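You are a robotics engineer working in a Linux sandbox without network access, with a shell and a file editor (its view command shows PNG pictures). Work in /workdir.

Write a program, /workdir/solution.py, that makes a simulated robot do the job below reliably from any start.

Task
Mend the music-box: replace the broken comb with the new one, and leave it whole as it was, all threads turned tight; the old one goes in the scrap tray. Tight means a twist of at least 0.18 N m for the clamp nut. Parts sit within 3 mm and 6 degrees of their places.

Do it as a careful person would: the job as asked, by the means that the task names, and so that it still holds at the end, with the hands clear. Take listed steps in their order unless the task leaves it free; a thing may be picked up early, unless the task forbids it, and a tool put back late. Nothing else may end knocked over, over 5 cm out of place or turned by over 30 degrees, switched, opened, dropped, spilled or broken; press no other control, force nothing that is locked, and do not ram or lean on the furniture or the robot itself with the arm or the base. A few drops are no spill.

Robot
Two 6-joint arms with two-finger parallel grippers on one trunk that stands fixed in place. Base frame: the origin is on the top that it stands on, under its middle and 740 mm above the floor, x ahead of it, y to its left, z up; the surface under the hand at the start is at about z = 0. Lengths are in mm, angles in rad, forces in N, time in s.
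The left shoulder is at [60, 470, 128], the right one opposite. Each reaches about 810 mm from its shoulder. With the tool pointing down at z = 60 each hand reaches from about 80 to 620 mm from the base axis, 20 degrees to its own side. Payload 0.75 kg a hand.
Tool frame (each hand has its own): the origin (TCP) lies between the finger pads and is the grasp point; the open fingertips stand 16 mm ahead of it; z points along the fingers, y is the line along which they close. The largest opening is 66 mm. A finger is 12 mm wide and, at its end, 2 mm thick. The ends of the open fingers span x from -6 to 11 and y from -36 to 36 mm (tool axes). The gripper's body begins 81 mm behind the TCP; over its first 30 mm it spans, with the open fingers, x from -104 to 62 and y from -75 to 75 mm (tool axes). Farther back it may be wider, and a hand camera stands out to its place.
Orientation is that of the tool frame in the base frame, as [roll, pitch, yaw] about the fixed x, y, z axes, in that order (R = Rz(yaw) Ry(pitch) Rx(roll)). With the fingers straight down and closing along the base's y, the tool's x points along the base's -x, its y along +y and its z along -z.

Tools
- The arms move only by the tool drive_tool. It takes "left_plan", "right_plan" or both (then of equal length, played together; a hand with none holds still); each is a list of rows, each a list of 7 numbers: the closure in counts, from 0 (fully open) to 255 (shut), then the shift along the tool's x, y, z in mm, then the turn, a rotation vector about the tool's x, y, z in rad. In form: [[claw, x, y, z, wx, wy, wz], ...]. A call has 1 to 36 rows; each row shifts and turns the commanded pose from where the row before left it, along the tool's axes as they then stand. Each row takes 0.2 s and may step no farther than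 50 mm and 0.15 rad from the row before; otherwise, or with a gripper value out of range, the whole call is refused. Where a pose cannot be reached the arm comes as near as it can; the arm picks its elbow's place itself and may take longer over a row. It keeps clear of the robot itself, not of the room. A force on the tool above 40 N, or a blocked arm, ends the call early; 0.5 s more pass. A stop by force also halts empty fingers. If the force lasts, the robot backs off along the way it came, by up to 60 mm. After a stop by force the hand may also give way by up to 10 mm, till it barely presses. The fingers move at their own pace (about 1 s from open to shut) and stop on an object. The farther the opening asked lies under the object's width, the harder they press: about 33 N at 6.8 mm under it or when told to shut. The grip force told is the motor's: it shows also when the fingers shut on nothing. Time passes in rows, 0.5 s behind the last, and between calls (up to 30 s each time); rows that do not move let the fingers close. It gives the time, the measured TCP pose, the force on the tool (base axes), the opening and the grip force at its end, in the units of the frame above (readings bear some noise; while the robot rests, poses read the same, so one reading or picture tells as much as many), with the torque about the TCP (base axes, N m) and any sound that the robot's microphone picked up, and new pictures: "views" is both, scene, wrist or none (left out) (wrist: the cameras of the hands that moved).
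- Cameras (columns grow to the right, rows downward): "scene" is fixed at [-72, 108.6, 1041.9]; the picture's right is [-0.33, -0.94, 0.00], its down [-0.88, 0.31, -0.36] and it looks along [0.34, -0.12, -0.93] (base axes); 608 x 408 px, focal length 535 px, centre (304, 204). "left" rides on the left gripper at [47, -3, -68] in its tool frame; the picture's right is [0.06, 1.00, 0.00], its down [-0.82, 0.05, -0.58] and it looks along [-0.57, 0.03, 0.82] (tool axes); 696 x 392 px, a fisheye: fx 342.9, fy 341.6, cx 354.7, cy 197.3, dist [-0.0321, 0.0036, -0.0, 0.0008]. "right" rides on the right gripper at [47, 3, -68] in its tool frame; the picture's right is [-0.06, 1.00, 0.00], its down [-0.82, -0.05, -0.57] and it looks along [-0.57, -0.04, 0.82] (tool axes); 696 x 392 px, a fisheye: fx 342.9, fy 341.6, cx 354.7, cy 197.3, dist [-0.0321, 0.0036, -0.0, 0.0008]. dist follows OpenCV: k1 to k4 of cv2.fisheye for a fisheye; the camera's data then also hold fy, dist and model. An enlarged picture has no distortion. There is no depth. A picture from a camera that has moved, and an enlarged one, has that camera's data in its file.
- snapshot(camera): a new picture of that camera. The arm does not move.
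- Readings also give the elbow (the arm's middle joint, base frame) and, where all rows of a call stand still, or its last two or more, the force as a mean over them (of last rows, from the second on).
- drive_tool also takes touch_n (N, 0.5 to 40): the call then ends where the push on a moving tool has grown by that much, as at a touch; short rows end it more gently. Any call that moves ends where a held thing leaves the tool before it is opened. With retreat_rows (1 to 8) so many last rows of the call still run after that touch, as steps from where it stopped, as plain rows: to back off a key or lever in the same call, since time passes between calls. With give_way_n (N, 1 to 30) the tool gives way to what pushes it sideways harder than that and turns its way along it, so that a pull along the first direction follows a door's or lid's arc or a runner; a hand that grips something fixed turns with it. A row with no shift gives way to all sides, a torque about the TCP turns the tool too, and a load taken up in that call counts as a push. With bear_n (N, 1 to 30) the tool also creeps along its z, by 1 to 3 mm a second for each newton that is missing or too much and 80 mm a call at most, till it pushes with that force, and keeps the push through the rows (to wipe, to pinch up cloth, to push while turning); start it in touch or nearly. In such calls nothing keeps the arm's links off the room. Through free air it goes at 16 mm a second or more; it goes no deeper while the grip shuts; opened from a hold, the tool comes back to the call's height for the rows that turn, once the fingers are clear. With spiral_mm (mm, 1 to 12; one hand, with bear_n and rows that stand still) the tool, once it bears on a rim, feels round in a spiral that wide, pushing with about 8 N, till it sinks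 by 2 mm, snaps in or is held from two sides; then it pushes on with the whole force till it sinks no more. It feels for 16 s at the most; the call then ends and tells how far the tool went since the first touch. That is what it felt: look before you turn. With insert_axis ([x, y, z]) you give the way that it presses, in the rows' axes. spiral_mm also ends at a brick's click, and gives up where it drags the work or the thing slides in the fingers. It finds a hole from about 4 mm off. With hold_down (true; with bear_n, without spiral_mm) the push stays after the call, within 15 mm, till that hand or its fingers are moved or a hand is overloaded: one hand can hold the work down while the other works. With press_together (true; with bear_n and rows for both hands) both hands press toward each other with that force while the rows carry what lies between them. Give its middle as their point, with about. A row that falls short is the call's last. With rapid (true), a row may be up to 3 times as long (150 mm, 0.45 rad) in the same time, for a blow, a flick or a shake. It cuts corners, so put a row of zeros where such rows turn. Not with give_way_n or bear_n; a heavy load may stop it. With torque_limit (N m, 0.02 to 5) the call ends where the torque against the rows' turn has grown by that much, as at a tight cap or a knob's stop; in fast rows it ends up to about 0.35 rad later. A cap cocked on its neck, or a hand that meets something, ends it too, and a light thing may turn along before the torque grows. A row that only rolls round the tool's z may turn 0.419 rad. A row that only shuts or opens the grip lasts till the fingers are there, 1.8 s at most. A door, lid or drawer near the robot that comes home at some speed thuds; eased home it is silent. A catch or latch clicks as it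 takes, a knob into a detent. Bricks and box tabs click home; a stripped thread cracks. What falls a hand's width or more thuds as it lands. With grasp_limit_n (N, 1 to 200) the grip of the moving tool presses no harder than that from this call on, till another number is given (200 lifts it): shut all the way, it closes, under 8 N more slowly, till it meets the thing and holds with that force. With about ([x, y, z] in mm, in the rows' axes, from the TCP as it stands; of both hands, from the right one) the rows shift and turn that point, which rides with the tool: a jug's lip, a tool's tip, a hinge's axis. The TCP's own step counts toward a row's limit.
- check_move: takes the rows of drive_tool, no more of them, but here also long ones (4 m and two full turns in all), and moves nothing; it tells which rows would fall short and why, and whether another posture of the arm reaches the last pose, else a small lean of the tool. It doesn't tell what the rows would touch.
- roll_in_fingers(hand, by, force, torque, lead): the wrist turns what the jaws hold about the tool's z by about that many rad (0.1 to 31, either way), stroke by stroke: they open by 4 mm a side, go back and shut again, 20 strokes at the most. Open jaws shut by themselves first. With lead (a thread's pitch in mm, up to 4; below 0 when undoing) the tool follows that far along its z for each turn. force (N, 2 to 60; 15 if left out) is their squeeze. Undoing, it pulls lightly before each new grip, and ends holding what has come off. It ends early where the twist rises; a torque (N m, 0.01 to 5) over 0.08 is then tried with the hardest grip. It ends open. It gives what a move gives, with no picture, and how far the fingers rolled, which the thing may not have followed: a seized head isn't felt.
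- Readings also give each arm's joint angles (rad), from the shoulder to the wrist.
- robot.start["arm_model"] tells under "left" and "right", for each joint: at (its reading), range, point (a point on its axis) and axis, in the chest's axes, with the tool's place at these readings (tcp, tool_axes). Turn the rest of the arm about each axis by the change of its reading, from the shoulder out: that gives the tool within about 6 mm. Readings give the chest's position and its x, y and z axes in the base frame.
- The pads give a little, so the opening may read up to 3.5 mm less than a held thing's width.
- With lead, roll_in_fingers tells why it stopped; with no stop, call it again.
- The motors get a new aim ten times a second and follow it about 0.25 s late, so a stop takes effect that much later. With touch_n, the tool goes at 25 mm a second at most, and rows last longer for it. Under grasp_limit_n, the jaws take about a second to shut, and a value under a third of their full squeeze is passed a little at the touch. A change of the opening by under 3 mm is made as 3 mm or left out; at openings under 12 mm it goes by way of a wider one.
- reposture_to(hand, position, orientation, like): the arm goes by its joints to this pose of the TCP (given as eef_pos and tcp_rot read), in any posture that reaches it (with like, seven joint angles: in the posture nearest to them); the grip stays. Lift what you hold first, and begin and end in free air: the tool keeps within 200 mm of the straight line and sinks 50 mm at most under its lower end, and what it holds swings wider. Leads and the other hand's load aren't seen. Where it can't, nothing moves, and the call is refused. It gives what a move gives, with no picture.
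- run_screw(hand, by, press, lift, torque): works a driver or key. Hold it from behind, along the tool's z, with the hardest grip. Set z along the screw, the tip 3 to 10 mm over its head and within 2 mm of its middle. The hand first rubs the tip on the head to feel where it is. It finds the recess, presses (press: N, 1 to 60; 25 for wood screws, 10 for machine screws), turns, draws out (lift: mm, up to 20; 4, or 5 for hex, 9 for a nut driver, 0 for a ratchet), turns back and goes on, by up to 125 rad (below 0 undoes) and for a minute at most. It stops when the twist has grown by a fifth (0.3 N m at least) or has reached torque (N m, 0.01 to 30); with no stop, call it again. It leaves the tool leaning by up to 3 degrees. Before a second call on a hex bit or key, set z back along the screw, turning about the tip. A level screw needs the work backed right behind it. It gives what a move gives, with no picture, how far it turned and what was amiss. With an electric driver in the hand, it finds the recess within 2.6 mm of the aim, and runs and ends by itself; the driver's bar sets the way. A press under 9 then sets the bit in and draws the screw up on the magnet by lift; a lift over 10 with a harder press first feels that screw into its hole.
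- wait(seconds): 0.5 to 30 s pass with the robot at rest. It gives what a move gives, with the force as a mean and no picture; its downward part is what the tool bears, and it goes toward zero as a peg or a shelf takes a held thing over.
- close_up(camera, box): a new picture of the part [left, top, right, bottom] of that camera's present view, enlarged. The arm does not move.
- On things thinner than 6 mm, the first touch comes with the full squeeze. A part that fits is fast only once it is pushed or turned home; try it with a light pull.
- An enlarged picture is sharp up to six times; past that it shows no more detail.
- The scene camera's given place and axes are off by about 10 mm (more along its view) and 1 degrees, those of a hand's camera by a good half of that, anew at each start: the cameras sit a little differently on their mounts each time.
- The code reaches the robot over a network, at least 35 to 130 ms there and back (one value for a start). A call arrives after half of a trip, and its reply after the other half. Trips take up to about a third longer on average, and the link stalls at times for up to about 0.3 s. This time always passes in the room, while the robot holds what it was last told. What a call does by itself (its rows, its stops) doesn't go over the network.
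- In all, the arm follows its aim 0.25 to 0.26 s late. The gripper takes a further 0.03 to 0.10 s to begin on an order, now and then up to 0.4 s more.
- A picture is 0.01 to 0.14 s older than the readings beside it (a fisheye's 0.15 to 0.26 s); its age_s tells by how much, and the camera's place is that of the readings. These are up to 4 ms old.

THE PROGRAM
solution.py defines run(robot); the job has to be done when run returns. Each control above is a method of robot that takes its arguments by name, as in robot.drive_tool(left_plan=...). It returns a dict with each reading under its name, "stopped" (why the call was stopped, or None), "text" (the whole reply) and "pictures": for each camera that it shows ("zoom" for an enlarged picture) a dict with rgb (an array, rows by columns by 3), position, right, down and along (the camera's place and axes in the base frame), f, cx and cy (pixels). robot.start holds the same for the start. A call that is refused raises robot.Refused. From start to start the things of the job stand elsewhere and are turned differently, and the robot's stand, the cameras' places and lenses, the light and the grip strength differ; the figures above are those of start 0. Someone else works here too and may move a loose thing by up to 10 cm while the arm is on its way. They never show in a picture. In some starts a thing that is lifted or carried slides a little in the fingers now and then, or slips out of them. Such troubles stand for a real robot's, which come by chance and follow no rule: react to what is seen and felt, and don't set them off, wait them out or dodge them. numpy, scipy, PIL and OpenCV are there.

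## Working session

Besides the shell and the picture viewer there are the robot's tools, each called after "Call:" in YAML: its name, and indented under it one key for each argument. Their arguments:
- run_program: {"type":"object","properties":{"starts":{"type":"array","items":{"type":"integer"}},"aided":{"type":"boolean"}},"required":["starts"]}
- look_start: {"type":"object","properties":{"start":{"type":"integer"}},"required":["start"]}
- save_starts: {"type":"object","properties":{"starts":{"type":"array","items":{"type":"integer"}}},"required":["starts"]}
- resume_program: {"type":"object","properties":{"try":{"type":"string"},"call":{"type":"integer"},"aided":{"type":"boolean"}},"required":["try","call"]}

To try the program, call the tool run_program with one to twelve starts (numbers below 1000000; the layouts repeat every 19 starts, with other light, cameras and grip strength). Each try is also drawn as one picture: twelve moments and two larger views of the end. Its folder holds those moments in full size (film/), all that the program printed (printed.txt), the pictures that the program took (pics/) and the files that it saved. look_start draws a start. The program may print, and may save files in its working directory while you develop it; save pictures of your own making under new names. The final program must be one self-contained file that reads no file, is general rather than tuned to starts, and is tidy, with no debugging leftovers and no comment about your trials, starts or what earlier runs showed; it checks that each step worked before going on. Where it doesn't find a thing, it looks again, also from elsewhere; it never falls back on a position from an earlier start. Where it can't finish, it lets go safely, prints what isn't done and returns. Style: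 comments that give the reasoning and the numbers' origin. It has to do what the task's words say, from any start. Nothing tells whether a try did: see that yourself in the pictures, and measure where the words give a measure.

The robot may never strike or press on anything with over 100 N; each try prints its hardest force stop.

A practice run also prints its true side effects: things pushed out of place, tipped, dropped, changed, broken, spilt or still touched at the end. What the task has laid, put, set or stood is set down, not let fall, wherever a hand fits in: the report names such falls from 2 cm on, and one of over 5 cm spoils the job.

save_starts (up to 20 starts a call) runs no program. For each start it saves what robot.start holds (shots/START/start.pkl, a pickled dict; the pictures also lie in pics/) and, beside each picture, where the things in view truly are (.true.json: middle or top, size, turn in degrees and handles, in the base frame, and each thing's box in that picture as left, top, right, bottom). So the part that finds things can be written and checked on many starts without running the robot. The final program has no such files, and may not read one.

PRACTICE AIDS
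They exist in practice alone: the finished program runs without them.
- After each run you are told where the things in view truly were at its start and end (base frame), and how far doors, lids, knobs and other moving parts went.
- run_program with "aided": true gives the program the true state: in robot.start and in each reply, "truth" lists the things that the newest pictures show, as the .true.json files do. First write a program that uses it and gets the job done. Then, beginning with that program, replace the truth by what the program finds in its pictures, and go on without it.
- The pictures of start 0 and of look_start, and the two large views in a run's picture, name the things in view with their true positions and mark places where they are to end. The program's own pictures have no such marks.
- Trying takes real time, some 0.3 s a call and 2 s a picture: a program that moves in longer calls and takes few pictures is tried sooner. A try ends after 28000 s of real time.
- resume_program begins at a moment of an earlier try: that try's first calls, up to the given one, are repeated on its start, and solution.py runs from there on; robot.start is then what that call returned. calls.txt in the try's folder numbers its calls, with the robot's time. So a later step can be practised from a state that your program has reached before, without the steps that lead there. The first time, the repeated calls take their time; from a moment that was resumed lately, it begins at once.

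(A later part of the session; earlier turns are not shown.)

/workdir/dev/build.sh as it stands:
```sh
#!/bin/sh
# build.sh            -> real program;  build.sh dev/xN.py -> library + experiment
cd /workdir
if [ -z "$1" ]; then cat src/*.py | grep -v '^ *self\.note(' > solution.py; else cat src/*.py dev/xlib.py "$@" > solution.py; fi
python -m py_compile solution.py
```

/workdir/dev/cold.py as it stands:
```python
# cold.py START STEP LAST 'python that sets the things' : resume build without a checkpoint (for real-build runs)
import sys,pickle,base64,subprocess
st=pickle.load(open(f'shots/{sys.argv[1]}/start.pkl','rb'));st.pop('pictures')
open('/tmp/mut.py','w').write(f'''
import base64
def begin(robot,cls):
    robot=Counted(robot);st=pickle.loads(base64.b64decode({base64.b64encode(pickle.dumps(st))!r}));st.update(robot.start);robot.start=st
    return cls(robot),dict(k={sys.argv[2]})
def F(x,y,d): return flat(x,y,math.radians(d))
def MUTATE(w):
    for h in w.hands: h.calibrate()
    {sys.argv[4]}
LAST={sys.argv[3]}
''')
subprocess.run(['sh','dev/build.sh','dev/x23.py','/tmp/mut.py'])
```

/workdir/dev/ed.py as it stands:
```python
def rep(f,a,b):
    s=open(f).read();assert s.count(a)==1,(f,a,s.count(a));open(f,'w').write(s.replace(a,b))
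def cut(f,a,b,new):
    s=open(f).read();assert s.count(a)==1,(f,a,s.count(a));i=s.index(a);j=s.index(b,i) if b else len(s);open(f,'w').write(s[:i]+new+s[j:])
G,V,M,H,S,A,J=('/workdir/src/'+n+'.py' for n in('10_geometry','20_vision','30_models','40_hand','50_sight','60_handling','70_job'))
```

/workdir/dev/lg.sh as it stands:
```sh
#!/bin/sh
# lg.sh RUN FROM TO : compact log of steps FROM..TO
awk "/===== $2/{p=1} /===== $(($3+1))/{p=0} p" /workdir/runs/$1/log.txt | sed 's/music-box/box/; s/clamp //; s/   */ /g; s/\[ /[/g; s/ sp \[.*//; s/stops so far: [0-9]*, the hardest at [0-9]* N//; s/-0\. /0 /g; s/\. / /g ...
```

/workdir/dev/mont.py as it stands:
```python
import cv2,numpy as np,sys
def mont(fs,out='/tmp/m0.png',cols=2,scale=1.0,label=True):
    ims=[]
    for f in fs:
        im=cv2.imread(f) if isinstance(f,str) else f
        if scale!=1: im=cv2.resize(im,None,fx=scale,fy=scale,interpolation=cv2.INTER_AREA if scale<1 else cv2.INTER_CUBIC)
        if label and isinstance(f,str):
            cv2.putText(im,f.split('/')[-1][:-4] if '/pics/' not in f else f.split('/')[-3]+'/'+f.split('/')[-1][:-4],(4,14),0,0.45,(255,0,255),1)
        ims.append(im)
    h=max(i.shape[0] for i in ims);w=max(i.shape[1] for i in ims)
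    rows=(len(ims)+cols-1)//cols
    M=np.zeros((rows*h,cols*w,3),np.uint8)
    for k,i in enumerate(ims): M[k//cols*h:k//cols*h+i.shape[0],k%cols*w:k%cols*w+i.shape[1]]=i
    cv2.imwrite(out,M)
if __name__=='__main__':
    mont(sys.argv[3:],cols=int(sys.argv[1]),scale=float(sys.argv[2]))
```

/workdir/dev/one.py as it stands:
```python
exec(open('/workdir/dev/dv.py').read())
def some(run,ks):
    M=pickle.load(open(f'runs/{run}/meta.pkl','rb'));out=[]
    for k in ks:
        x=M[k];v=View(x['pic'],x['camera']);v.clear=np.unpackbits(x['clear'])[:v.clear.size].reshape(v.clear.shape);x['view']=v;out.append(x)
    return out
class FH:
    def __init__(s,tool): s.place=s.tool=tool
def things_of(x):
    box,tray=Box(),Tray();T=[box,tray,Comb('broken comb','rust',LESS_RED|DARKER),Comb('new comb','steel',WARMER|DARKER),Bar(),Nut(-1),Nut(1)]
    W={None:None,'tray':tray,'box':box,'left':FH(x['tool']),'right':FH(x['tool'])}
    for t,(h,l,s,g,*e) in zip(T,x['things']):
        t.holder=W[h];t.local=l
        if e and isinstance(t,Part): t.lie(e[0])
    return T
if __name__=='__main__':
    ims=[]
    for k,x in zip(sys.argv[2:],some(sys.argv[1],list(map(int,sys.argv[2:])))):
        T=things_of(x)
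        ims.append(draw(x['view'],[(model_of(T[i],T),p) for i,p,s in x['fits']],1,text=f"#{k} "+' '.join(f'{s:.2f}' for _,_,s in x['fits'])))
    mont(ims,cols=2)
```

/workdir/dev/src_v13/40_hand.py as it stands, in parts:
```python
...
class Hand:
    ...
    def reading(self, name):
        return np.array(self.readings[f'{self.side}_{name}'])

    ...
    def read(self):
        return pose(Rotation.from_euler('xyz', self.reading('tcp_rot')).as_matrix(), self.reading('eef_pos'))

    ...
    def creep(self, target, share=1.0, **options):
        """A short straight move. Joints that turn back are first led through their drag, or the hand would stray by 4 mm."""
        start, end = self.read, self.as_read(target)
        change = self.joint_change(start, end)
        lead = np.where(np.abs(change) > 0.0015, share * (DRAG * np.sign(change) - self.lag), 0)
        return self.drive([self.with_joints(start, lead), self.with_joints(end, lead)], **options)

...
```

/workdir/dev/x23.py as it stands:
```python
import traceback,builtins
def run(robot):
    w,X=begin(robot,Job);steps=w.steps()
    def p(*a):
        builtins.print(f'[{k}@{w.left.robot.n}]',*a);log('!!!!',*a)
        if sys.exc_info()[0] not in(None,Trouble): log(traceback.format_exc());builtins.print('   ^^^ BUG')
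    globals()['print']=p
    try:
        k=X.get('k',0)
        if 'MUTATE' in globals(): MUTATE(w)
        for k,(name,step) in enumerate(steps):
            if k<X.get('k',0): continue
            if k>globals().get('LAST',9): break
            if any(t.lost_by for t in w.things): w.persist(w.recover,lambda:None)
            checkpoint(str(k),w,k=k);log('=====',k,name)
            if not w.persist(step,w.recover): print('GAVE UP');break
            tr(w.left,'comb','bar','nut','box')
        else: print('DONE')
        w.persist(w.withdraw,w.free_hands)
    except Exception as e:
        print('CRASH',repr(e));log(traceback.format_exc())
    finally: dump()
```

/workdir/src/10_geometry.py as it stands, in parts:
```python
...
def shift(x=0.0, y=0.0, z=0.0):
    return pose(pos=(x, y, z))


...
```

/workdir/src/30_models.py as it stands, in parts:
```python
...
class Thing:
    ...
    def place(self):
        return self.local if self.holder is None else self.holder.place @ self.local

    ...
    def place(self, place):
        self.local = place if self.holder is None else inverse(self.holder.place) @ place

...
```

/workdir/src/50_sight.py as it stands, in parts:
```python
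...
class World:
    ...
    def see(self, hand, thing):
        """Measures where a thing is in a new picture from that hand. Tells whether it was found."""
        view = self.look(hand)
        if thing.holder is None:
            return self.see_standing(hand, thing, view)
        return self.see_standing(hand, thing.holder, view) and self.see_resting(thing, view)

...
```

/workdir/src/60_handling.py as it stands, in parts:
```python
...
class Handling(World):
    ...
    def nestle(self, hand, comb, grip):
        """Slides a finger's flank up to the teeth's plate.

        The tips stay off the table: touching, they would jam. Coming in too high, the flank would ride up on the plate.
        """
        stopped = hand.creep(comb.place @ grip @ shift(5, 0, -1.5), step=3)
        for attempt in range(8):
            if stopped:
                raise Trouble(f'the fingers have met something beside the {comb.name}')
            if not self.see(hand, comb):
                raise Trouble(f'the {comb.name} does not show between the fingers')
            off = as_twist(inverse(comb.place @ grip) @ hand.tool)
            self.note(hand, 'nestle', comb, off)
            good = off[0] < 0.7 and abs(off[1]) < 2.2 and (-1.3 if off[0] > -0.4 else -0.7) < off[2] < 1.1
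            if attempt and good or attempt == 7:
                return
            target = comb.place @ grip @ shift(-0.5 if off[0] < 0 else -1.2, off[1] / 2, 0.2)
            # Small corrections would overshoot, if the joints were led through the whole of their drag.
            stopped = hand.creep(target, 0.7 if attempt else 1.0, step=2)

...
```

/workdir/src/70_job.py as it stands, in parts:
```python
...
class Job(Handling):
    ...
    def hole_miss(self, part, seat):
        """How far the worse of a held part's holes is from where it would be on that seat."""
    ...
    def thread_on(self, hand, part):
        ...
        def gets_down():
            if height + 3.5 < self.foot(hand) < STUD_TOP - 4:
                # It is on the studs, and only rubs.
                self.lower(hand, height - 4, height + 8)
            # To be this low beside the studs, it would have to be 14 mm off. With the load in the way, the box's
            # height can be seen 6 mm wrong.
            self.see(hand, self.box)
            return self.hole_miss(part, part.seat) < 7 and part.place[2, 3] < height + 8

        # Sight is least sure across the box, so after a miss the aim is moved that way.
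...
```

```bash
cd /workdir; sh dev/lg.sh 090_start168 4 5 | grep -vE ' see | part |let go|gone|held' | cut -c1-130 | awk 'NR<=75' 
```

```text
===== 4 put the broken comb in the scrap tray
 nestle broken comb [5.02 5.32 -5.84 -0.78 -0.09 -0.05] F [-0.5 6.3 11.3] T [0.1 0.17 0.07] z 55.9
 nestle broken comb [-1.6 2.66 -7.41 0.5 -0.59 -0.25] F [-0.8 12.4 16.1] T [0.04 0.21 0.05] z 55.3
!!!! Trouble: the broken comb does not show between the fingers.
 nestle broken comb [2.75 2.34 -2.27 -0.47 -0.68 -0.39] F [-0.6 4.1 6.9] T [-0.19 0.2 0.03] z 50.8
 nestle broken comb [-0.74 0.38 -3.5 0.04 0 -0.03] F [-1.2 13.3 8.7] T [-0.18 -0.04 -0.1 ] z 50.6
 nestle broken comb [-0.47 0.49 -3.46 1.52 -0.82 0.37] F [-3.9 -4.9 16.5] T [0.28 0.03 0.15] z 50.4
 nestle broken comb [-0.9 0.06 -3.53 -0.47 -0.35 0.19] F [-2.1 8.8 15.8] T [-0.32 0.19 -0.19] z 50.7
 nestle broken comb [-0.95 -0.14 -3.12 -0.28 -0.6 0.11] F [-5.5 -3.7 23.7] T [0.19 -0.1 0 ] z 50.5
 nestle broken comb [-0.53 -0.03 -3.39 0.51 -0.68 0.03] F [-4.2 -3.7 26 ] T [0.11 -0.14 -0.05] z 50.3
 nestle broken comb [-0.55 -0.23 -3.62 -0.41 -0.14 -0.14] F [-6.8 10.6 26 ] T [-0.28 0.05 -0.26] z 50.3
 nestle broken comb [-0.92 -0.4 -3.06 0.14 -0.35 0.19] F [-7.9 -7 35.7] T [0.24 0.03 0.08] z 50.1
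 [77 drive_tool] stopped in row 1 (left hand): the force on the tool passed its limit at 40 N (the readings are from after the sto
!!!! Trouble: the jaws shut to 26.7 mm on the broken comb.
 #24 fallen l broken comb | 0.68 p0 [197 36 45.] h-58 t34 | 0.68 p0 [196 36 45.] h-58 t35 | 0.45 p0 [196 31 19.] h-59 t12
 #25 fallen l broken comb | 0.68 p0 [197 36 46.] h-58 t34 | 0.66 p0 [197 36 46.] h-58 t34 | 0.41 p0 [196 32 23.] h-59 t10
 nestle broken comb [2.57 1.3 -2.57 -0.05 -0.58 -0.31] F [-0.2 -3.6 6.2] T [0.19 0.04 0.16] z 50.5
 nestle broken comb [0.22 0.63 -2.97 -0.12 -0.04 0.04] F [-1.8 12.5 5.7] T [-0.15 -0.02 -0.13] z 50.5
 nestle broken comb [-0.07 0.12 -3.22 0.18 0.02 0.52] F [-3 -2.2 15.4] T [0.29 0.13 0.12] z 50.2
 nestle broken comb [-0.06 -0.01 -3.17 0.27 -0.25 0.5 ] F [-3.4 -1.1 20 ] T [0.29 0.23 0.07] z 50.1
 nestle broken comb [-0.06 -0.06 -2.88 -0.12 -0.48 0.09] F [-4.8 5.9 21.9] T [-0.08 0.31 -0.12] z 50.1
 nestle broken comb [0.07 -0.17 -2.92 -0.08 -0.51 0.03] F [-5.3 2.6 26.2] T [0.28 0.18 -0.02] z 50.0
 nestle broken comb [-0.53 -0.19 -2.27 0.21 -0.5 0.42] F [-7.4 17 25.9] T [-0.09 0.12 -0.22] z 49.9
 nestle broken comb [-0.56 -0.26 -2.53 0.05 -0.02 0.3 ] F [-7 16.1 26.5] T [-0.13 0.12 -0.29] z 49.9
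 unhook broken comb [-76.89 -6.54 33.7 7.1 -6.4 32.79 33.83] F [-0.4 2.9 -2.9] T [-0.03 0 -0.11] z 48.2
 [151 drive_tool] stopped in row 36 (left hand): TOUCH; CP now lies on the row's line, as far along as the tool got
 set down broken comb [1.75] F [1.4 -1.2 3 ] T [0.1 0.06 -0.07] z 23.1
===== 5 fit the new comb
 nestle new comb [3.8 1.11 -3.39 0.2 0.01 0.03] F [2.1 -0.6 4.6] T [-0.09 0.25 -0.05] z 20.5
 nestle new comb [-0.83 1.79 -1.11 0.03 -0.11 -0.74] F [-4.3 -3.1 2.5] T [-0.17 0.14 0.05] z 18.1
 nestle new comb [-0.57 0.89 1.19 -0.54 -0.58 -0.91] F [-1.4 0.4 5 ] T [-0.19 0.19 0.08] z 15.8
 nestle new comb [0.14 -1.23 -0.19 0.26 0.19 0.49] F [-3.4 -4 -1.2] T [0.25 -0.17 -0.05] z 17.2
 unhook new comb [300.72 -111.75 0.27 315.84 -29.12 -0.02 1.15] F [-1.3 -1.9 -5.5] T [-0.03 0.07 0 ] z 18.2
 holes new comb [-5.78 2.16 46.23 -5.78 1.29 46.54] F [4.3 21.8 -2 ] T [-0.12 0.1 -0.01] z 106.2
 holes new comb [-5.36 1.5 49.04 -5.36 1.01 49.42] F [4.4 19.1 -1.8] T [-0.14 0.06 0.04] z 109.0
 holes new comb [0.17 0.96 32.08 0.16 1.89 31.31] F [1.8 11.7 -3.8] T [0.03 0.05 0.03] z 92.4
 holes new comb [-0.93 -0.69 34.32 -0.93 -0.44 33.92] F [1.6 13.3 -1.4] T [-0.08 0.06 0.03] z 94.5
 holes new comb [-0.2 0.05 31.35 -0.2 0.16 30.88] F [1.3 7.2 -3.4] T [0.07 0.06 0.02] z 91.4
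 [216 drive_tool] stopped in row 17 (right hand): TOUCH; CP now lies on the row's line, as far along as the tool got
 holes new comb [-1.51 1.19 24.3 -1.53 0.54 22.83] F [0.7 4.3 1.8] T [-0.16 0.09 -0.01] z 84.8
 holes new comb [-7.92 0.25 -0.55 -7.93 -0.11 -1.95] F [1.8 9.9 3.9] T [-0.48 0 0.04] z 60.1
 holes new comb [-7.92 0.25 -0.55 -7.93 -0.11 -1.95] F [1.8 9.9 3.9] T [-0.48 0 0.04] z 60.1
 holes new comb [-5.77 1.42 24.36 -5.77 0.97 23.86] F [0.9 4.8 -10.2] T [0.4 0.11 0.04] z 84.6
 holes new comb [-0.61 1.11 41.36 -0.63 1.95 40.02] F [1.9 12.3 -1.6] T [-0.07 0.31 -0.03] z 101.8
 holes new comb [-0.78 0.31 40.13 -0.79 -0.14 38.63] F [-1.7 -3.1 -0.1] T [0.09 0.23 -0.02] z 100.5
 holes new comb [-0.79 -0.7 47.58 -0.8 -0.43 49.01] F [3.3 19.2 -3.5] T [0.09 0.03 0 ] z 107.4
 holes new comb [-0.83 0.55 38.65 -0.84 1.08 37.61] F [-0.1 2 -1.8] T [-0.13 0.08 -0.02] z 98.9
 holes new comb [-1.19 0.34 51.1 -1.19 0.36 52.3 ] F [2.8 15.3 -3.5] T [0.43 0.22 -0.04] z 110.9
 holes new comb [0.79 -3.96 56.28 0.79 -3.45 56.46] F [-1 -1.2 -6.4] T [0.42 0.18 -0.05] z 116.6
 [261 drive_tool] stopped in row 3 (right hand): TOUCH; CP now lies on the row's line, as far along as the tool got
 [262 drive_tool] stopped in row 36 (right hand): TOUCH; CP now lies on the row's line, as far along as the tool got
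 holes new comb [0.25 -5.17 26.87 0.25 -4.42 26.51] F [-0.7 -2.5 -1.8] T [-0.15 0.09 0.05] z 87.1
 [265 drive_tool] the right tool went since the first touch: [-0.2, 1.5, -0.7]
 holes new comb [-2.38 -3.61 25.52 -2.41 -1.66 26.78] F [-3 -14.6 5.8] T [0.08 -0.11 -0.08] z 85.2
 holes new comb [-0.01 -3.69 28.69 -0.03 -2.44 29.94] F [-1.2 -9.6 -5.8] T [0.39 0.03 0.01] z 88.4
 holes new comb [0.21 2.57 37.31 0.21 2.53 37.23] F [0 3.5 0.7] T [-0.08 0.29 -0.01] z 97.4
 holes new comb [-2.77 -0.36 30.78 -2.78 -0.07 29.61] F [0.1 0.2 -0.3] T [0.04 0.29 0.04] z 91.1
 holes new comb [-0.95 0.21 33.16 -0.95 0.27 32.48] F [-0.1 -0.3 1.4] T [0.01 0.22 -0.01] z 93.4
 holes new comb [0.25 0.37 31.69 0.25 0.49 31.35] F [-0.9 -3.8 0 ] T [-0.08 0.3 0.03] z 91.8
 [283 drive_tool] stopped in row 8 (right hand): TOUCH; CP now lies on the row's line, as far along as the tool got
 [284 drive_tool] stopped in row 2 (right hand): TOUCH; CP now lies on the row's line, as far along as the tool got
 [285 drive_tool] stopped in row 3 (right hand): TOUCH; CP now lies on the row's line, as far along as the tool got
 holes new comb [-0.58 2.16 27.35 -0.58 2.47 27.05] F [0.2 2 -2.1] T [0.05 -0.07 0.03] z 87.6
 [289 drive_tool] stopped in row 3 (right hand): TOUCH; CP now lies on the row's line, as far along as the tool got
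 [290 drive_tool] stopped in row 4 (right hand): TOUCH; CP now lies on the row's line, as far along as the tool got
 [291 drive_tool] stopped in row 4 (right hand): TOUCH; CP now lies on the row's line, as far along as the tool got
 holes new comb [1.78 -2.54 12.2 1.48 -6.9 17.71] F [0.3 4.5 0.5] T [-0.26 -0.1 -0.01] z 70.7
 holes new comb [1.78 -2.54 12.2 1.48 -6.9 17.71] F [0.3 4.5 0.5] T [-0.26 -0.1 -0.01] z 70.7
!!!! Trouble: the new comb does not go onto the studs.
 [296 drive_tool] stopped in row 33 (right hand): TOUCH; CP now lies on the row's line, as far along as the tool got
 set down new comb [1.45] F [-0.6 0.1 -1.2] T [0.13 0.16 0.08] z 19.4
 nestle new comb [5.66 -1.28 -2.73 0.28 -0.1 -0.04] F [1.3 0.9 4.9] T [-0.28 0.07 -0.05] z 20.0
 nestle new comb [0.05 -3.37 -0.9 0.45 0.01 -0.3 ] F [1.3 -4.7 4 ] T [-0.24 -0.02 -0.03] z 17.9
 nestle new comb [0.02 -2.46 0.21 -0.06 0.03 0.75] F [2.3 -5 2 ] T [0.21 -0.09 0.03] z 16.8
 nestle new comb [-0.17 -0.96 0.36 0.02 -0.21 0.59] F [1.4 9 -3.1] T [-0.18 -0.03 -0.04] z 16.6
```

```bash
cd /workdir && sh dev/lg.sh 090_start168 5 5 | awk '/\[216 drive/{p=1} p' | head -16 | cut -c1-140; grep -n -A3 '\[216 drive' runs/090_start168/log.txt | cut -c1-60 | head -0; K=$(sh dev/lg.sh 090_start168 5 5 | awk '/\[216 drive/{p=1} p' | grep ' see ' | head -3 | sed 's/ *#\([0-9]*\).*/\1/' | tr '\n' ' '); echo $K; python dev/one.py 090_start168 $K
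```

```text
 [216 drive_tool] stopped in row 17 (right hand): TOUCH; CP now lies on the row's line, as far along as the tool got
 #64 t=697 held r new comb 0.73 n=79 [1.6 0.1 -1.1 -0.3 -1.9 1 ] gap 24.5
 #64 t=697 see r box 0.46 n=43 d [-0.4 -0.3 -0.1 0.1 0 0.1] tcp [-65.4 -34.8 84.8]
 holes new comb [-1.51 1.19 24.3 -1.53 0.54 22.83] F [0.7 4.3 1.8] T [-0.16 0.09 -0.01] z 84.8
 [219 drive_tool] the right tool went since the first touch: [-3.4, 1.8, -25.7] | stopped in row 2 (right hand): it sank and bears again, or
 #65 t=706 held r new comb 0.68 n=74 [1.2 0.7 -1.2 1.1 -1.6 1.4] gap 24.5
 #65 t=706 see r box 0.52 n=59 d [-2.7 0.5 0.8 -0.5 -0.2 0.2] tcp [-71.5 -35.7 60.1]
 holes new comb [-7.92 0.25 -0.55 -7.93 -0.11 -1.95] F [1.8 9.9 3.9] T [-0.48 0 0.04] z 60.1
 holes new comb [-7.92 0.25 -0.55 -7.93 -0.11 -1.95] F [1.8 9.9 3.9] T [-0.48 0 0.04] z 60.1
 #66 t=712 held r new comb 0.68 n=74 [1.7 0.3 -1 0.2 -2 1.3] gap 24.5
 #66 t=712 see r box 0.46 n=47 d [1.4 0 -0.2 0.2 -0.2 0 ] tcp [-70 -36.3 84.6]
 holes new comb [-5.77 1.42 24.36 -5.77 0.97 23.86] F [0.9 4.8 -10.2] T [0.4 0.11 0.04] z 84.6
 #67 t=717 held r new comb 0.78 n=84 [1.6 0.5 -1 0.9 -2.3 1.3] gap 24.5
 #67 t=717 see r box 0.44 n=36 d [1.4 -0.4 -0.1 0.3 -0.2 0.5] tcp [-64.6 -37.1 101.8]
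 holes new comb [-0.61 1.11 41.36 -0.63 1.95 40.02] F [1.9 12.3 -1.6] T [-0.07 0.31 -0.03] z 101.8
 #68 t=721 held r new comb 0.80 n=86 [1.6 0.5 -0.9 1 -2.6 1.2] gap 24.5
64 65 66
```

View /tmp/m0.png

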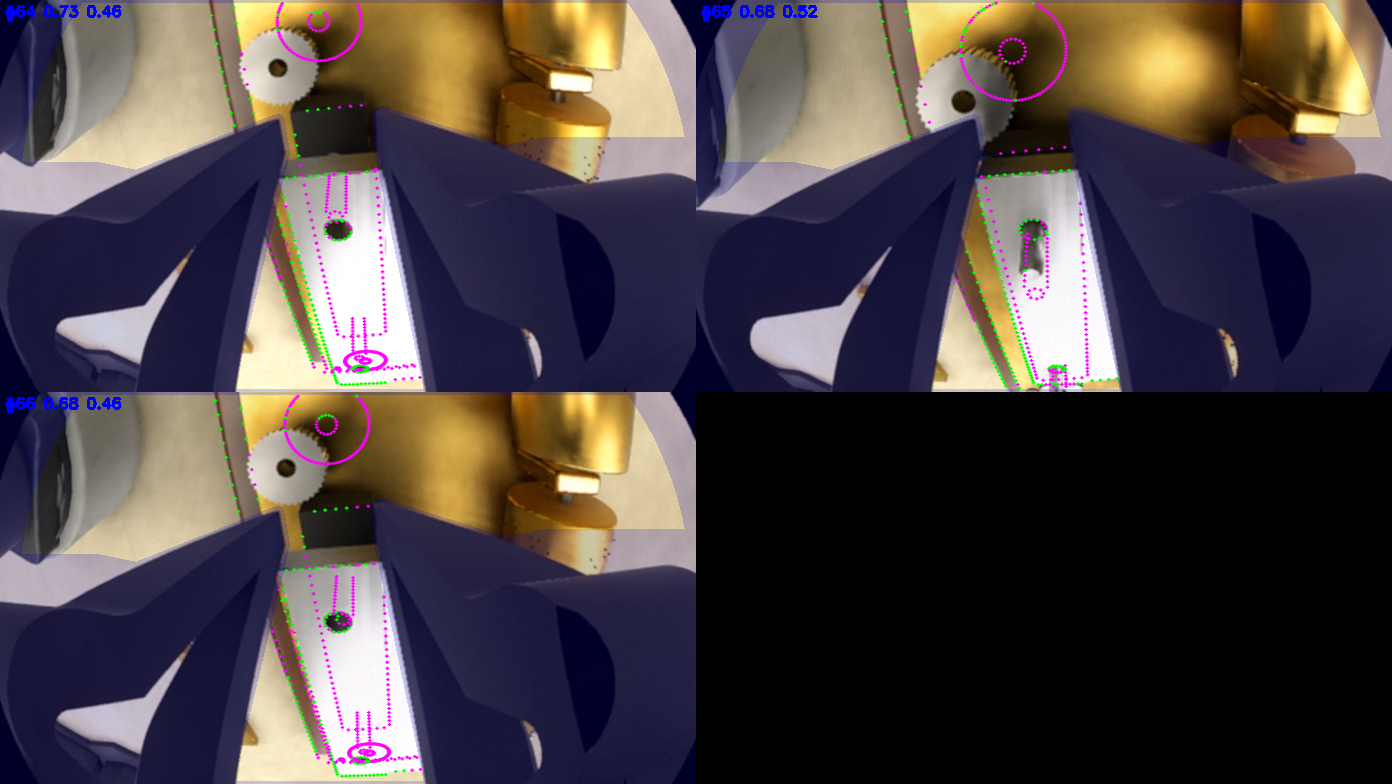

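```bash
cd /workdir && python - <<'E'
exec(open('dev/ed.py').read())
rep(J,'''            # To be this low beside the studs, it would have to be 14 mm off. With the load in the way, the box's
            # height can be seen 6 mm wrong.
            self.see(hand, self.box)
            return self.hole_miss(part, part.seat) < 7 and part.place[2, 3] < height + 8
''','''            # To be this low beside the studs, it would have to be 14 mm off. With the load in the way, the box can be
            # seen 8 mm wrong along its length and 6 mm in height.
            self.see(hand, self.box)
            return self.hole_miss(part, part.seat) < 11 and part.place[2, 3] < height + 8
''')
rep(A,'''        stopped = hand.creep(comb.place @ grip @ shift(5, 0, -1.5), step=3)
''','''        # Where the teeth lean upward, the fingertip that is 6 mm behind the comb meets the ground early.
        grip = grip @ shift(z=-6 * max(comb.place[2, 1], 0))
        stopped = hand.creep(comb.place @ grip @ shift(5, 0, -1.5), step=3)
''')
rep(A,'''            if attempt and good or attempt == 7:
                return
''','''            # Friction reads as under 15 N here. Fingers that stand on something get no lower by pressing on.
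            if attempt and good or attempt == 7 or hand.reading('force')[2] > 22:
                return
''')
E
python dev/cold.py 168 4 4 'w.box.local=F(211,0,-58);w.tray.local=F(316,359,-58);w.new.local=F(299,-281,23);w.bar.give(None,F(138,-161,-57));[n.give(w.box,n.rest) for n in w.nuts];w.old.give(None,F(190,60,-58));w.old.lost_by=w.hands[0]'
```

```text
(no output)
```

Call:
resume_program:
  try: "085_start168"
  call: 269

```text
start 168: the program ran to its end; ended at 612 s after 146 calls; force stops 0; side effects: none; picture: runs/091_start168/film.png
truly, at the start (base frame, mm): musical box middle [210.0, 0.0, 40.0], turned -58.0 degrees; new comb middle [299.0, -281.0, 5.0], turned 23.0 degrees; clamp bar middle [180.0, -19.0, 56.0], turned -58.0 degrees; clamp nut middle [158.0, 17.0, 67.0], turned -58.0 degrees; clamp nut middle [202.0, -55.0, 67.0], turned -58.0 degrees; broken comb middle [198.0, -8.0, 47.0], turned -58.0 degrees; scrap tray inside top [316.0, 359.0, 4.0], turned -58.0 degrees; leaflet middle [585.0, 105.0, 133.0], turned -85.0 degrees; scrap tray middle [316.0, 359.0, 13.0], turned -58.0 degrees
truly, at the end (base frame, mm): musical box middle [211.0, 0.0, 40.0], turned -58.0 degrees; new comb middle [299.0, -281.0, 5.0], turned 23.0 degrees; clamp bar middle [138.0, -161.0, 4.0], turned -57.0 degrees; clamp nut middle [119.0, 44.0, 33.0], turned 126.0 degrees; clamp nut middle [232.0, -102.0, 33.0], turned -92.0 degrees; broken comb middle [329.0, 350.0, 9.0], turned -58.0 degrees; scrap tray inside top [316.0, 359.0, 4.0], turned -58.0 degrees; scrap tray middle [316.0, 359.0, 13.0], turned -58.0 degrees
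[4@50] Trouble: the jaws shut to 25.7 mm on the broken comb.
[4@84] Trouble: the jaws shut to 25.7 mm on the broken comb.
```

```bash
cd /workdir
sh dev/build.sh && python dev/lint.py; rm -rf dev/src_v14; cp -r src dev/src_v14; cp solution.py dev/solution_v14.py; wc -l solution.py; grep -n -i -E 'note\(|truth|pickle|open\(|trial|runs/|start [0-9]' solution.py; diff dev/solution_v13.py solution.py | grep -c '^[<>]'
```

```text
unused def __len__
unused def __add__
unused def __getitem__
unused arg has_its_colour view
unused arg has_its_colour place
unused arg width_at grip
unused const YELLOWER
2297 lines; over 130: []
2296 solution.py
1382:        # A part that seems to end just over the table in truth stands on it.
1953:        # The fingertips start 14 mm off an end, which swings out a little when it is pushed, or off the back.
77
```

Call:
run_program:
  starts: [177,179,180,181,182,183,184,185,186,187,188,189]

```text
start 177: the program ran to its end; ended at 879 s after 564 calls; force stops 0; side effects: none; picture: runs/092_start177/film.png
truly, at the start (base frame, mm): musical box middle [290.0, -92.0, 40.0], turned -68.0 degrees; new comb middle [386.0, -351.0, 5.0], turned 5.0 degrees; clamp bar middle [256.0, -106.0, 56.0], turned -68.0 degrees; clamp nut middle [241.0, -66.0, 67.0], turned -68.0 degrees; clamp nut middle [272.0, -145.0, 67.0], turned -68.0 degrees; broken comb middle [276.0, -98.0, 47.0], turned -68.0 degrees; scrap tray inside top [187.0, 234.0, 4.0], turned -121.0 degrees; leaflet middle [546.0, -46.0, 133.0], turned -90.0 degrees; scrap tray middle [187.0, 234.0, 13.0], turned -121.0 degrees
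truly, at the end (base frame, mm): musical box middle [287.0, -95.0, 40.0], turned -68.0 degrees; new comb middle [274.0, -101.0, 47.0], turned -68.0 degrees; clamp bar middle [254.0, -109.0, 56.0], turned -68.0 degrees; clamp nut middle [238.0, -70.0, 67.0], turned -83.0 degrees; clamp nut middle [270.0, -147.0, 67.0], turned -105.0 degrees; broken comb middle [190.0, 245.0, 9.0], turned 59.0 degrees; scrap tray inside top [187.0, 234.0, 4.0], turned -121.0 degrees; scrap tray middle [187.0, 234.0, 13.0], turned -121.0 degrees
The music-box is mended.

start 179: the program ran to its end; ended at 1143 s after 743 calls; force stops 0; side effects: none; picture: runs/092_start179/film.png
truly, at the start (base frame, mm): musical box middle [263.0, -7.0, 40.0], turned -95.0 degrees; new comb middle [190.0, -283.0, 5.0], turned -45.0 degrees; clamp bar middle [227.0, -4.0, 56.0], turned -95.0 degrees; clamp nut middle [231.0, 38.0, 67.0], turned -95.0 degrees; clamp nut middle [224.0, -46.0, 67.0], turned -95.0 degrees; broken comb middle [249.0, -5.0, 47.0], turned -95.0 degrees; scrap tray inside top [319.0, 322.0, 4.0], turned -65.0 degrees; leaflet middle [547.0, -37.0, 133.0], turned -90.0 degrees; scrap tray middle [319.0, 322.0, 13.0], turned -65.0 degrees
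truly, at the end (base frame, mm): musical box middle [263.0, -6.0, 40.0], turned -95.0 degrees; new comb middle [249.0, -5.0, 47.0], turned -94.0 degrees; clamp bar middle [228.0, -4.0, 56.0], turned -95.0 degrees; clamp nut middle [231.0, 38.0, 67.0], turned -45.0 degrees; clamp nut middle [224.0, -45.0, 67.0], turned 166.0 degrees; broken comb middle [332.0, 316.0, 9.0], turned -65.0 degrees; scrap tray inside top [319.0, 322.0, 4.0], turned -65.0 degrees; scrap tray middle [319.0, 322.0, 13.0], turned -65.0 degrees
Trouble: the fingers have come off the right nut.
Trouble: the jaws shut to 25.8 mm on the broken comb.
Trouble: the new comb has slipped out of the right hand.
The music-box is mended.

start 180: the program ran to its end; ended at 955 s after 584 calls; force stops 0; side effects: none; picture: runs/092_start180/film.png
truly, at the start (base frame, mm): musical box middle [278.0, -50.0, 40.0], turned -50.0 degrees; new comb middle [224.0, -317.0, 5.0], turned -101.0 degrees; clamp bar middle [251.0, -73.0, 56.0], turned -50.0 degrees; clamp nut middle [224.0, -41.0, 67.0], turned -50.0 degrees; clamp nut middle [278.0, -106.0, 67.0], turned -50.0 degrees; broken comb middle [267.0, -60.0, 47.0], turned -50.0 degrees; scrap tray inside top [230.0, 266.0, 4.0], turned -80.0 degrees; leaflet middle [621.0, 64.0, 133.0], turned -89.0 degrees; scrap tray middle [230.0, 266.0, 13.0], turned -80.0 degrees
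truly, at the end (base frame, mm): musical box middle [278.0, -51.0, 40.0], turned -50.0 degrees; new comb middle [267.0, -61.0, 47.0], turned -49.0 degrees; clamp bar middle [251.0, -73.0, 56.0], turned -50.0 degrees; clamp nut middle [224.0, -42.0, 67.0], turned -101.0 degrees; clamp nut middle [277.0, -106.0, 67.0], turned -72.0 degrees; broken comb middle [236.0, 257.0, 9.0], turned -79.0 degrees; scrap tray inside top [227.0, 266.0, 4.0], turned -79.0 degrees; scrap tray middle [227.0, 266.0, 13.0], turned -79.0 degrees
The music-box is mended.

start 181: the program ran to its end; ended at 984 s after 653 calls; force stops 0; side effects: none; picture: runs/092_start181/film.png
truly, at the start (base frame, mm): musical box middle [287.0, -21.0, 40.0], turned -110.0 degrees; new comb middle [212.0, -338.0, 5.0], turned -74.0 degrees; clamp bar middle [253.0, -9.0, 56.0], turned -110.0 degrees; clamp nut middle [267.0, 31.0, 67.0], turned -110.0 degrees; clamp nut middle [239.0, -48.0, 67.0], turned -110.0 degrees; broken comb middle [273.0, -16.0, 47.0], turned -110.0 degrees; scrap tray inside top [318.0, 316.0, 4.0], turned -97.0 degrees; leaflet middle [565.0, 27.0, 133.0], turned -96.0 degrees; scrap tray middle [318.0, 316.0, 13.0], turned -97.0 degrees
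truly, at the end (base frame, mm): musical box middle [287.0, -21.0, 40.0], turned -110.0 degrees; new comb middle [274.0, -16.0, 47.0], turned -110.0 degrees; clamp bar middle [253.0, -10.0, 56.0], turned -110.0 degrees; clamp nut middle [267.0, 31.0, 67.0], turned -18.0 degrees; clamp nut middle [239.0, -48.0, 67.0], turned 175.0 degrees; broken comb middle [312.0, 325.0, 9.0], turned 103.0 degrees; scrap tray inside top [318.0, 316.0, 4.0], turned -97.0 degrees; scrap tray middle [318.0, 316.0, 13.0], turned -97.0 degrees
Trouble: the broken comb has slipped out of the left hand.
The music-box is mended.

start 182: the program ran to its end; ended at 1132 s after 768 calls; force stops 0; side effects: none; picture: runs/092_start182/film.png
truly, at the start (base frame, mm): musical box middle [293.0, 14.0, 40.0], turned -46.0 degrees; new comb middle [232.0, -317.0, 5.0], turned 130.0 degrees; clamp bar middle [267.0, -11.0, 56.0], turned -46.0 degrees; clamp nut middle [238.0, 19.0, 67.0], turned -46.0 degrees; clamp nut middle [296.0, -42.0, 67.0], turned -46.0 degrees; broken comb middle [283.0, 3.0, 47.0], turned -46.0 degrees; scrap tray inside top [243.0, 359.0, 4.0], turned -117.0 degrees; scrap tray middle [243.0, 359.0, 13.0], turned -117.0 degrees; leaflet middle [573.0, 35.0, 133.0], turned -88.0 degrees
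truly, at the end (base frame, mm): musical box middle [293.0, 13.0, 40.0], turned -46.0 degrees; new comb middle [282.0, 4.0, 47.0], turned -46.0 degrees; clamp bar middle [267.0, -12.0, 56.0], turned -47.0 degrees; clamp nut middle [238.0, 19.0, 67.0], turned 82.0 degrees; clamp nut middle [296.0, -42.0, 67.0], turned -76.0 degrees; broken comb middle [243.0, 367.0, 9.0], turned 63.0 degrees; scrap tray inside top [245.0, 357.0, 4.0], turned -116.0 degrees; scrap tray middle [245.0, 357.0, 13.0], turned -116.0 degrees
Trouble: the left nut does not catch on its thread.
The music-box is mended.

start 183: the program ran to its end; ended at 988 s after 612 calls; force stops 0; side effects: none; picture: runs/092_start183/film.png
truly, at the start (base frame, mm): musical box middle [213.0, -53.0, 40.0], turned -124.0 degrees; new comb middle [338.0, -339.0, 5.0], turned -47.0 degrees; clamp bar middle [183.0, -33.0, 56.0], turned -124.0 degrees; clamp nut middle [206.0, 2.0, 67.0], turned -124.0 degrees; clamp nut middle [159.0, -68.0, 67.0], turned -124.0 degrees; broken comb middle [200.0, -45.0, 47.0], turned -124.0 degrees; scrap tray inside top [354.0, 283.0, 4.0], turned -86.0 degrees; scrap tray middle [354.0, 283.0, 13.0], turned -86.0 degrees; leaflet middle [616.0, 15.0, 133.0], turned -97.0 degrees
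truly, at the end (base frame, mm): musical box middle [213.0, -54.0, 40.0], turned -124.0 degrees; new comb middle [201.0, -45.0, 47.0], turned -124.0 degrees; clamp bar middle [182.0, -33.0, 56.0], turned -124.0 degrees; clamp nut middle [206.0, 1.0, 67.0], turned -98.0 degrees; clamp nut middle [159.0, -68.0, 67.0], turned 97.0 degrees; broken comb middle [361.0, 277.0, 9.0], turned -85.0 degrees; scrap tray inside top [354.0, 283.0, 4.0], turned -86.0 degrees; scrap tray middle [354.0, 283.0, 13.0], turned -86.0 degrees
The music-box is mended.

start 184: the program ran to its end; ended at 1047 s after 673 calls; force stops 0; side effects: none; picture: runs/092_start184/film.png
truly, at the start (base frame, mm): musical box middle [230.0, -32.0, 40.0], turned -131.0 degrees; new comb middle [440.0, -271.0, 5.0], turned -174.0 degrees; clamp bar middle [203.0, -8.0, 56.0], turned -131.0 degrees; clamp nut middle [230.0, 24.0, 67.0], turned -131.0 degrees; clamp nut middle [175.0, -40.0, 67.0], turned -131.0 degrees; broken comb middle [219.0, -22.0, 47.0], turned -131.0 degrees; scrap tray inside top [263.0, 297.0, 4.0], turned -121.0 degrees; scrap tray middle [263.0, 297.0, 13.0], turned -121.0 degrees; leaflet middle [618.0, 72.0, 133.0], turned -93.0 degrees
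truly, at the end (base frame, mm): musical box middle [228.0, -31.0, 40.0], turned -129.0 degrees; new comb middle [216.0, -22.0, 47.0], turned -129.0 degrees; clamp bar middle [200.0, -7.0, 56.0], turned -130.0 degrees; clamp nut middle [227.0, 25.0, 67.0], turned -85.0 degrees; clamp nut middle [174.0, -40.0, 67.0], turned 148.0 degrees; broken comb middle [266.0, 287.0, 9.0], turned -121.0 degrees; scrap tray inside top [263.0, 297.0, 4.0], turned -121.0 degrees; scrap tray middle [263.0, 297.0, 13.0], turned -121.0 degrees
Trouble: the broken comb has slipped out of the left hand.
Trouble: the broken comb is not square in the fingers.
The music-box is mended.

start 185: the program ran to its end; ended at 878 s after 565 calls; force stops 0; side effects: none; picture: runs/092_start185/film.png
truly, at the start (base frame, mm): musical box middle [215.0, -108.0, 40.0], turned -67.0 degrees; new comb middle [298.0, -423.0, 5.0], turned 10.0 degrees; clamp bar middle [182.0, -122.0, 56.0], turned -67.0 degrees; clamp nut middle [166.0, -83.0, 67.0], turned -67.0 degrees; clamp nut middle [198.0, -161.0, 67.0], turned -67.0 degrees; broken comb middle [202.0, -114.0, 47.0], turned -67.0 degrees; scrap tray inside top [222.0, 241.0, 4.0], turned -83.0 degrees; scrap tray middle [222.0, 241.0, 13.0], turned -83.0 degrees; leaflet middle [522.0, -82.0, 133.0], turned -88.0 degrees
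truly, at the end (base frame, mm): musical box middle [215.0, -108.0, 40.0], turned -67.0 degrees; new comb middle [201.0, -114.0, 47.0], turned -68.0 degrees; clamp bar middle [181.0, -122.0, 56.0], turned -67.0 degrees; clamp nut middle [165.0, -84.0, 67.0], turned -68.0 degrees; clamp nut middle [198.0, -161.0, 67.0], turned -78.0 degrees; broken comb middle [235.0, 231.0, 9.0], turned -82.0 degrees; scrap tray inside top [222.0, 241.0, 4.0], turned -83.0 degrees; scrap tray middle [222.0, 241.0, 13.0], turned -83.0 degrees; leaflet middle [522.0, -82.0, 133.0], turned -88.0 degrees
The music-box is mended.

start 186: the program ran to its end; ended at 1046 s after 658 calls; force stops 0; side effects: none; picture: runs/092_start186/film.png
truly, at the start (base frame, mm): musical box middle [225.0, -81.0, 40.0], turned -131.0 degrees; new comb middle [259.0, -342.0, 5.0], turned 16.0 degrees; clamp bar middle [198.0, -58.0, 56.0], turned -131.0 degrees; clamp nut middle [225.0, -26.0, 67.0], turned -131.0 degrees; clamp nut middle [170.0, -90.0, 67.0], turned -131.0 degrees; broken comb middle [214.0, -72.0, 47.0], turned -131.0 degrees; scrap tray inside top [374.0, 297.0, 4.0], turned -77.0 degrees; leaflet middle [570.0, -115.0, 133.0], turned -87.0 degrees; scrap tray middle [374.0, 297.0, 13.0], turned -77.0 degrees
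truly, at the end (base frame, mm): musical box middle [225.0, -83.0, 40.0], turned -130.0 degrees; new comb middle [213.0, -72.0, 47.0], turned -130.0 degrees; clamp bar middle [197.0, -59.0, 56.0], turned -130.0 degrees; clamp nut middle [224.0, -27.0, 67.0], turned 148.0 degrees; clamp nut middle [170.0, -91.0, 67.0], turned 170.0 degrees; broken comb middle [387.0, 286.0, 9.0], turned -78.0 degrees; scrap tray inside top [374.0, 297.0, 4.0], turned -77.0 degrees; scrap tray middle [374.0, 297.0, 13.0], turned -77.0 degrees; leaflet middle [570.0, -115.0, 133.0], turned -87.0 degrees
The music-box is mended.

start 187: the program ran to its end; ended at 570 s after 422 calls; force stops 0; side effects: none; picture: runs/092_start187/film.png
truly, at the start (base frame, mm): musical box middle [210.0, 0.0, 40.0], turned -58.0 degrees; new comb middle [299.0, -281.0, 5.0], turned 23.0 degrees; clamp bar middle [180.0, -19.0, 56.0], turned -58.0 degrees; clamp nut middle [158.0, 17.0, 67.0], turned -58.0 degrees; clamp nut middle [202.0, -55.0, 67.0], turned -58.0 degrees; broken comb middle [198.0, -8.0, 47.0], turned -58.0 degrees; scrap tray inside top [316.0, 359.0, 4.0], turned -58.0 degrees; scrap tray middle [316.0, 359.0, 13.0], turned -58.0 degrees; leaflet middle [585.0, 105.0, 133.0], turned -85.0 degrees
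truly, at the end (base frame, mm): musical box middle [210.0, 1.0, 40.0], turned -58.0 degrees; new comb middle [299.0, -281.0, 5.0], turned 23.0 degrees; clamp bar middle [180.0, -19.0, 56.0], turned -58.0 degrees; clamp nut middle [128.0, 64.0, 33.0], turned 107.0 degrees; clamp nut middle [202.0, -54.0, 67.0], turned -58.0 degrees; broken comb middle [198.0, -7.0, 47.0], turned -58.0 degrees; scrap tray inside top [316.0, 359.0, 4.0], turned -58.0 degrees; scrap tray middle [316.0, 359.0, 13.0], turned -58.0 degrees
Trouble: the jaws shut to 0.0 mm on the right nut.
Trouble: the jaws shut to 0.0 mm on the right nut.
Trouble: the jaws shut to 0.0 mm on the right nut.
Trouble: the jaws shut to 0.0 mm on the right nut.
Trouble: the jaws shut to 0.0 mm on the right nut.
Trouble: the jaws shut to 0.0 mm on the right nut.
Trouble: the jaws shut to 0.0 mm on the right nut.
Trouble: the jaws shut to 0.0 mm on the right nut.
Trouble: the jaws shut to 0.0 mm on the right nut.
Trouble: the jaws shut to 0.0 mm on the right nut.
Trouble: the jaws shut to 0.0 mm on the right nut.
Trouble: the jaws shut to 0.0 mm on the right nut.
Not done: take off the right nut; take off the clamp bar; put the broken comb in the scrap tray; fit the new comb; put back the clamp bar; tighten the right nut; tighten the left nut.

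start 188: the program ran to its end; ended at 1006 s after 644 calls; force stops 0; side effects: none; picture: runs/092_start188/film.png
truly, at the start (base frame, mm): musical box middle [247.0, -10.0, 40.0], turned -89.0 degrees; new comb middle [246.0, -274.0, 5.0], turned 30.0 degrees; clamp bar middle [211.0, -10.0, 56.0], turned -89.0 degrees; clamp nut middle [210.0, 32.0, 67.0], turned -89.0 degrees; clamp nut middle [212.0, -52.0, 67.0], turned -89.0 degrees; broken comb middle [232.0, -10.0, 47.0], turned -89.0 degrees; scrap tray inside top [194.0, 287.0, 4.0], turned -118.0 degrees; leaflet middle [481.0, -49.0, 133.0], turned -91.0 degrees; scrap tray middle [194.0, 287.0, 13.0], turned -118.0 degrees
truly, at the end (base frame, mm): musical box middle [246.0, -10.0, 40.0], turned -89.0 degrees; new comb middle [231.0, -11.0, 47.0], turned -89.0 degrees; clamp bar middle [209.0, -11.0, 56.0], turned -89.0 degrees; clamp nut middle [209.0, 31.0, 67.0], turned -16.0 degrees; clamp nut middle [211.0, -52.0, 67.0], turned -128.0 degrees; broken comb middle [197.0, 298.0, 9.0], turned 62.0 degrees; scrap tray inside top [194.0, 287.0, 4.0], turned -118.0 degrees; scrap tray middle [194.0, 287.0, 13.0], turned -118.0 degrees
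The music-box is mended.

start 189: the program ran to its end; ended at 1143 s after 749 calls; force stops 0; side effects: none; picture: runs/092_start189/film.png
truly, at the start (base frame, mm): musical box middle [349.0, -46.0, 40.0], turned -73.0 degrees; new comb middle [365.0, -396.0, 5.0], turned -161.0 degrees; clamp bar middle [314.0, -56.0, 56.0], turned -73.0 degrees; clamp nut middle [302.0, -16.0, 67.0], turned -73.0 degrees; clamp nut middle [326.0, -96.0, 67.0], turned -73.0 degrees; broken comb middle [334.0, -50.0, 47.0], turned -73.0 degrees; scrap tray inside top [281.0, 301.0, 4.0], turned -109.0 degrees; scrap tray middle [281.0, 301.0, 13.0], turned -109.0 degrees; leaflet middle [635.0, -146.0, 133.0], turned -92.0 degrees
truly, at the end (base frame, mm): musical box middle [347.0, -47.0, 40.0], turned -73.0 degrees; new comb middle [333.0, -52.0, 47.0], turned -74.0 degrees; clamp bar middle [312.0, -58.0, 56.0], turned -73.0 degrees; clamp nut middle [300.0, -17.0, 67.0], turned 34.0 degrees; clamp nut middle [325.0, -97.0, 67.0], turned -82.0 degrees; broken comb middle [276.0, 311.0, 9.0], turned 70.0 degrees; scrap tray inside top [281.0, 301.0, 4.0], turned -109.0 degrees; scrap tray middle [281.0, 301.0, 13.0], turned -109.0 degrees
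Trouble: the left nut does not catch on its thread.
The music-box is mended.
```

```bash
cd /workdir
P=runs/092_start187/pics; ls $P/*.png | xargs -n1 basename | sort -n | sed 's/.png//' | tr '\n' ' '; F=$(ls $P/*_right.png | sort -t/ -k4 -n | sed -n '6,11p'); echo $F; python dev/mont.py 3 0.66 $F
```

```text
000_left 000_right 000_scene 006_left 009_left 013_right 016_right 017_scene 021_right 024_scene 027_left 030_scene 034_right 040_left 044_left 048_left 111_left 115_left 118_left 127_left 133_right 136_right 140_right 153_right 156_right 160_right 163_right 166_right 170_right 183_right 186_right 189_right 193_right 196_right 199_right 212_right 215_right 219_right 222_right 225_right 228_right 241_right 244_right 248_right 251_right 254_right 257_right 270_right 273_right 277_right 280_right 283_right 286_right 299_right 302_right 305_right 308_right 312_right 315_right 327_right 331_right 334_right 337_right 340_right 343_right 347_right 359_right 362_right 365_right 369_right 372_right 384_right 387_right 391_right 394_right 397_right 400_right 412_right 416_right 419_right 422_right 425_right 428_right 441_right 444_right 447_right 450_right 453_right 456_right runs/092_start187/pics/133_right.png runs/092_start187/pics/136_right.png runs/092_start187/pics/140_right.png runs/092_start187/pics/153_right.png runs/092_start187/pics/156_right.png runs/092_start187/pics/160_right.png
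```

View /tmp/m0.png

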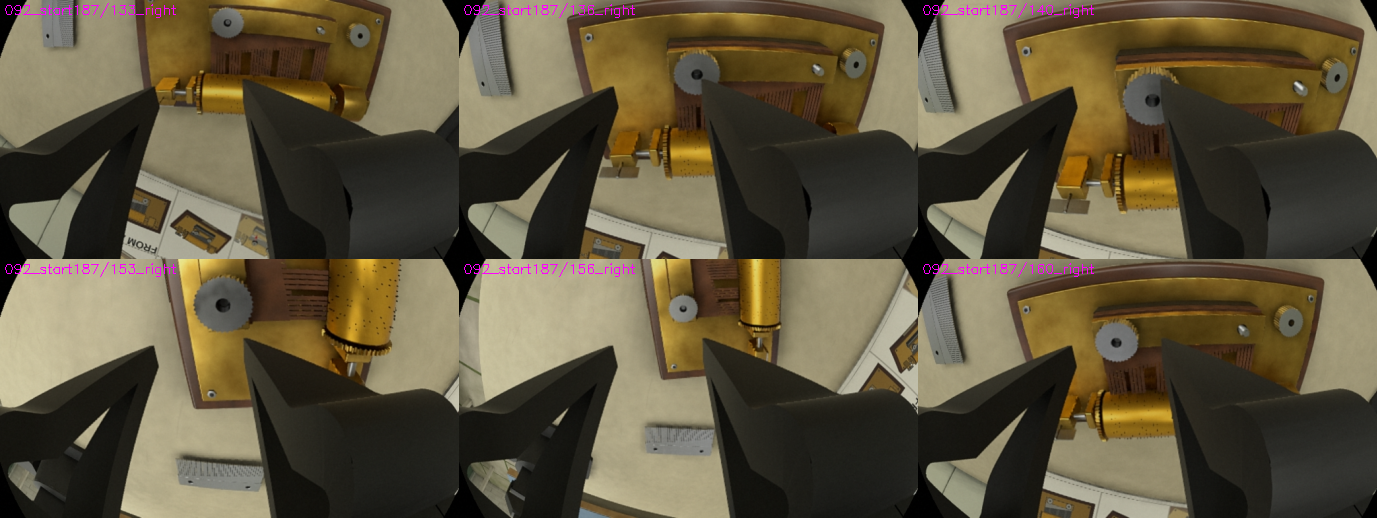

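Call:
save_starts:
  starts: [187]

```text
shots/187: start.pkl, pics/000_scene.true.json, pics/000_right.true.json, pics/000_left.true.json
```

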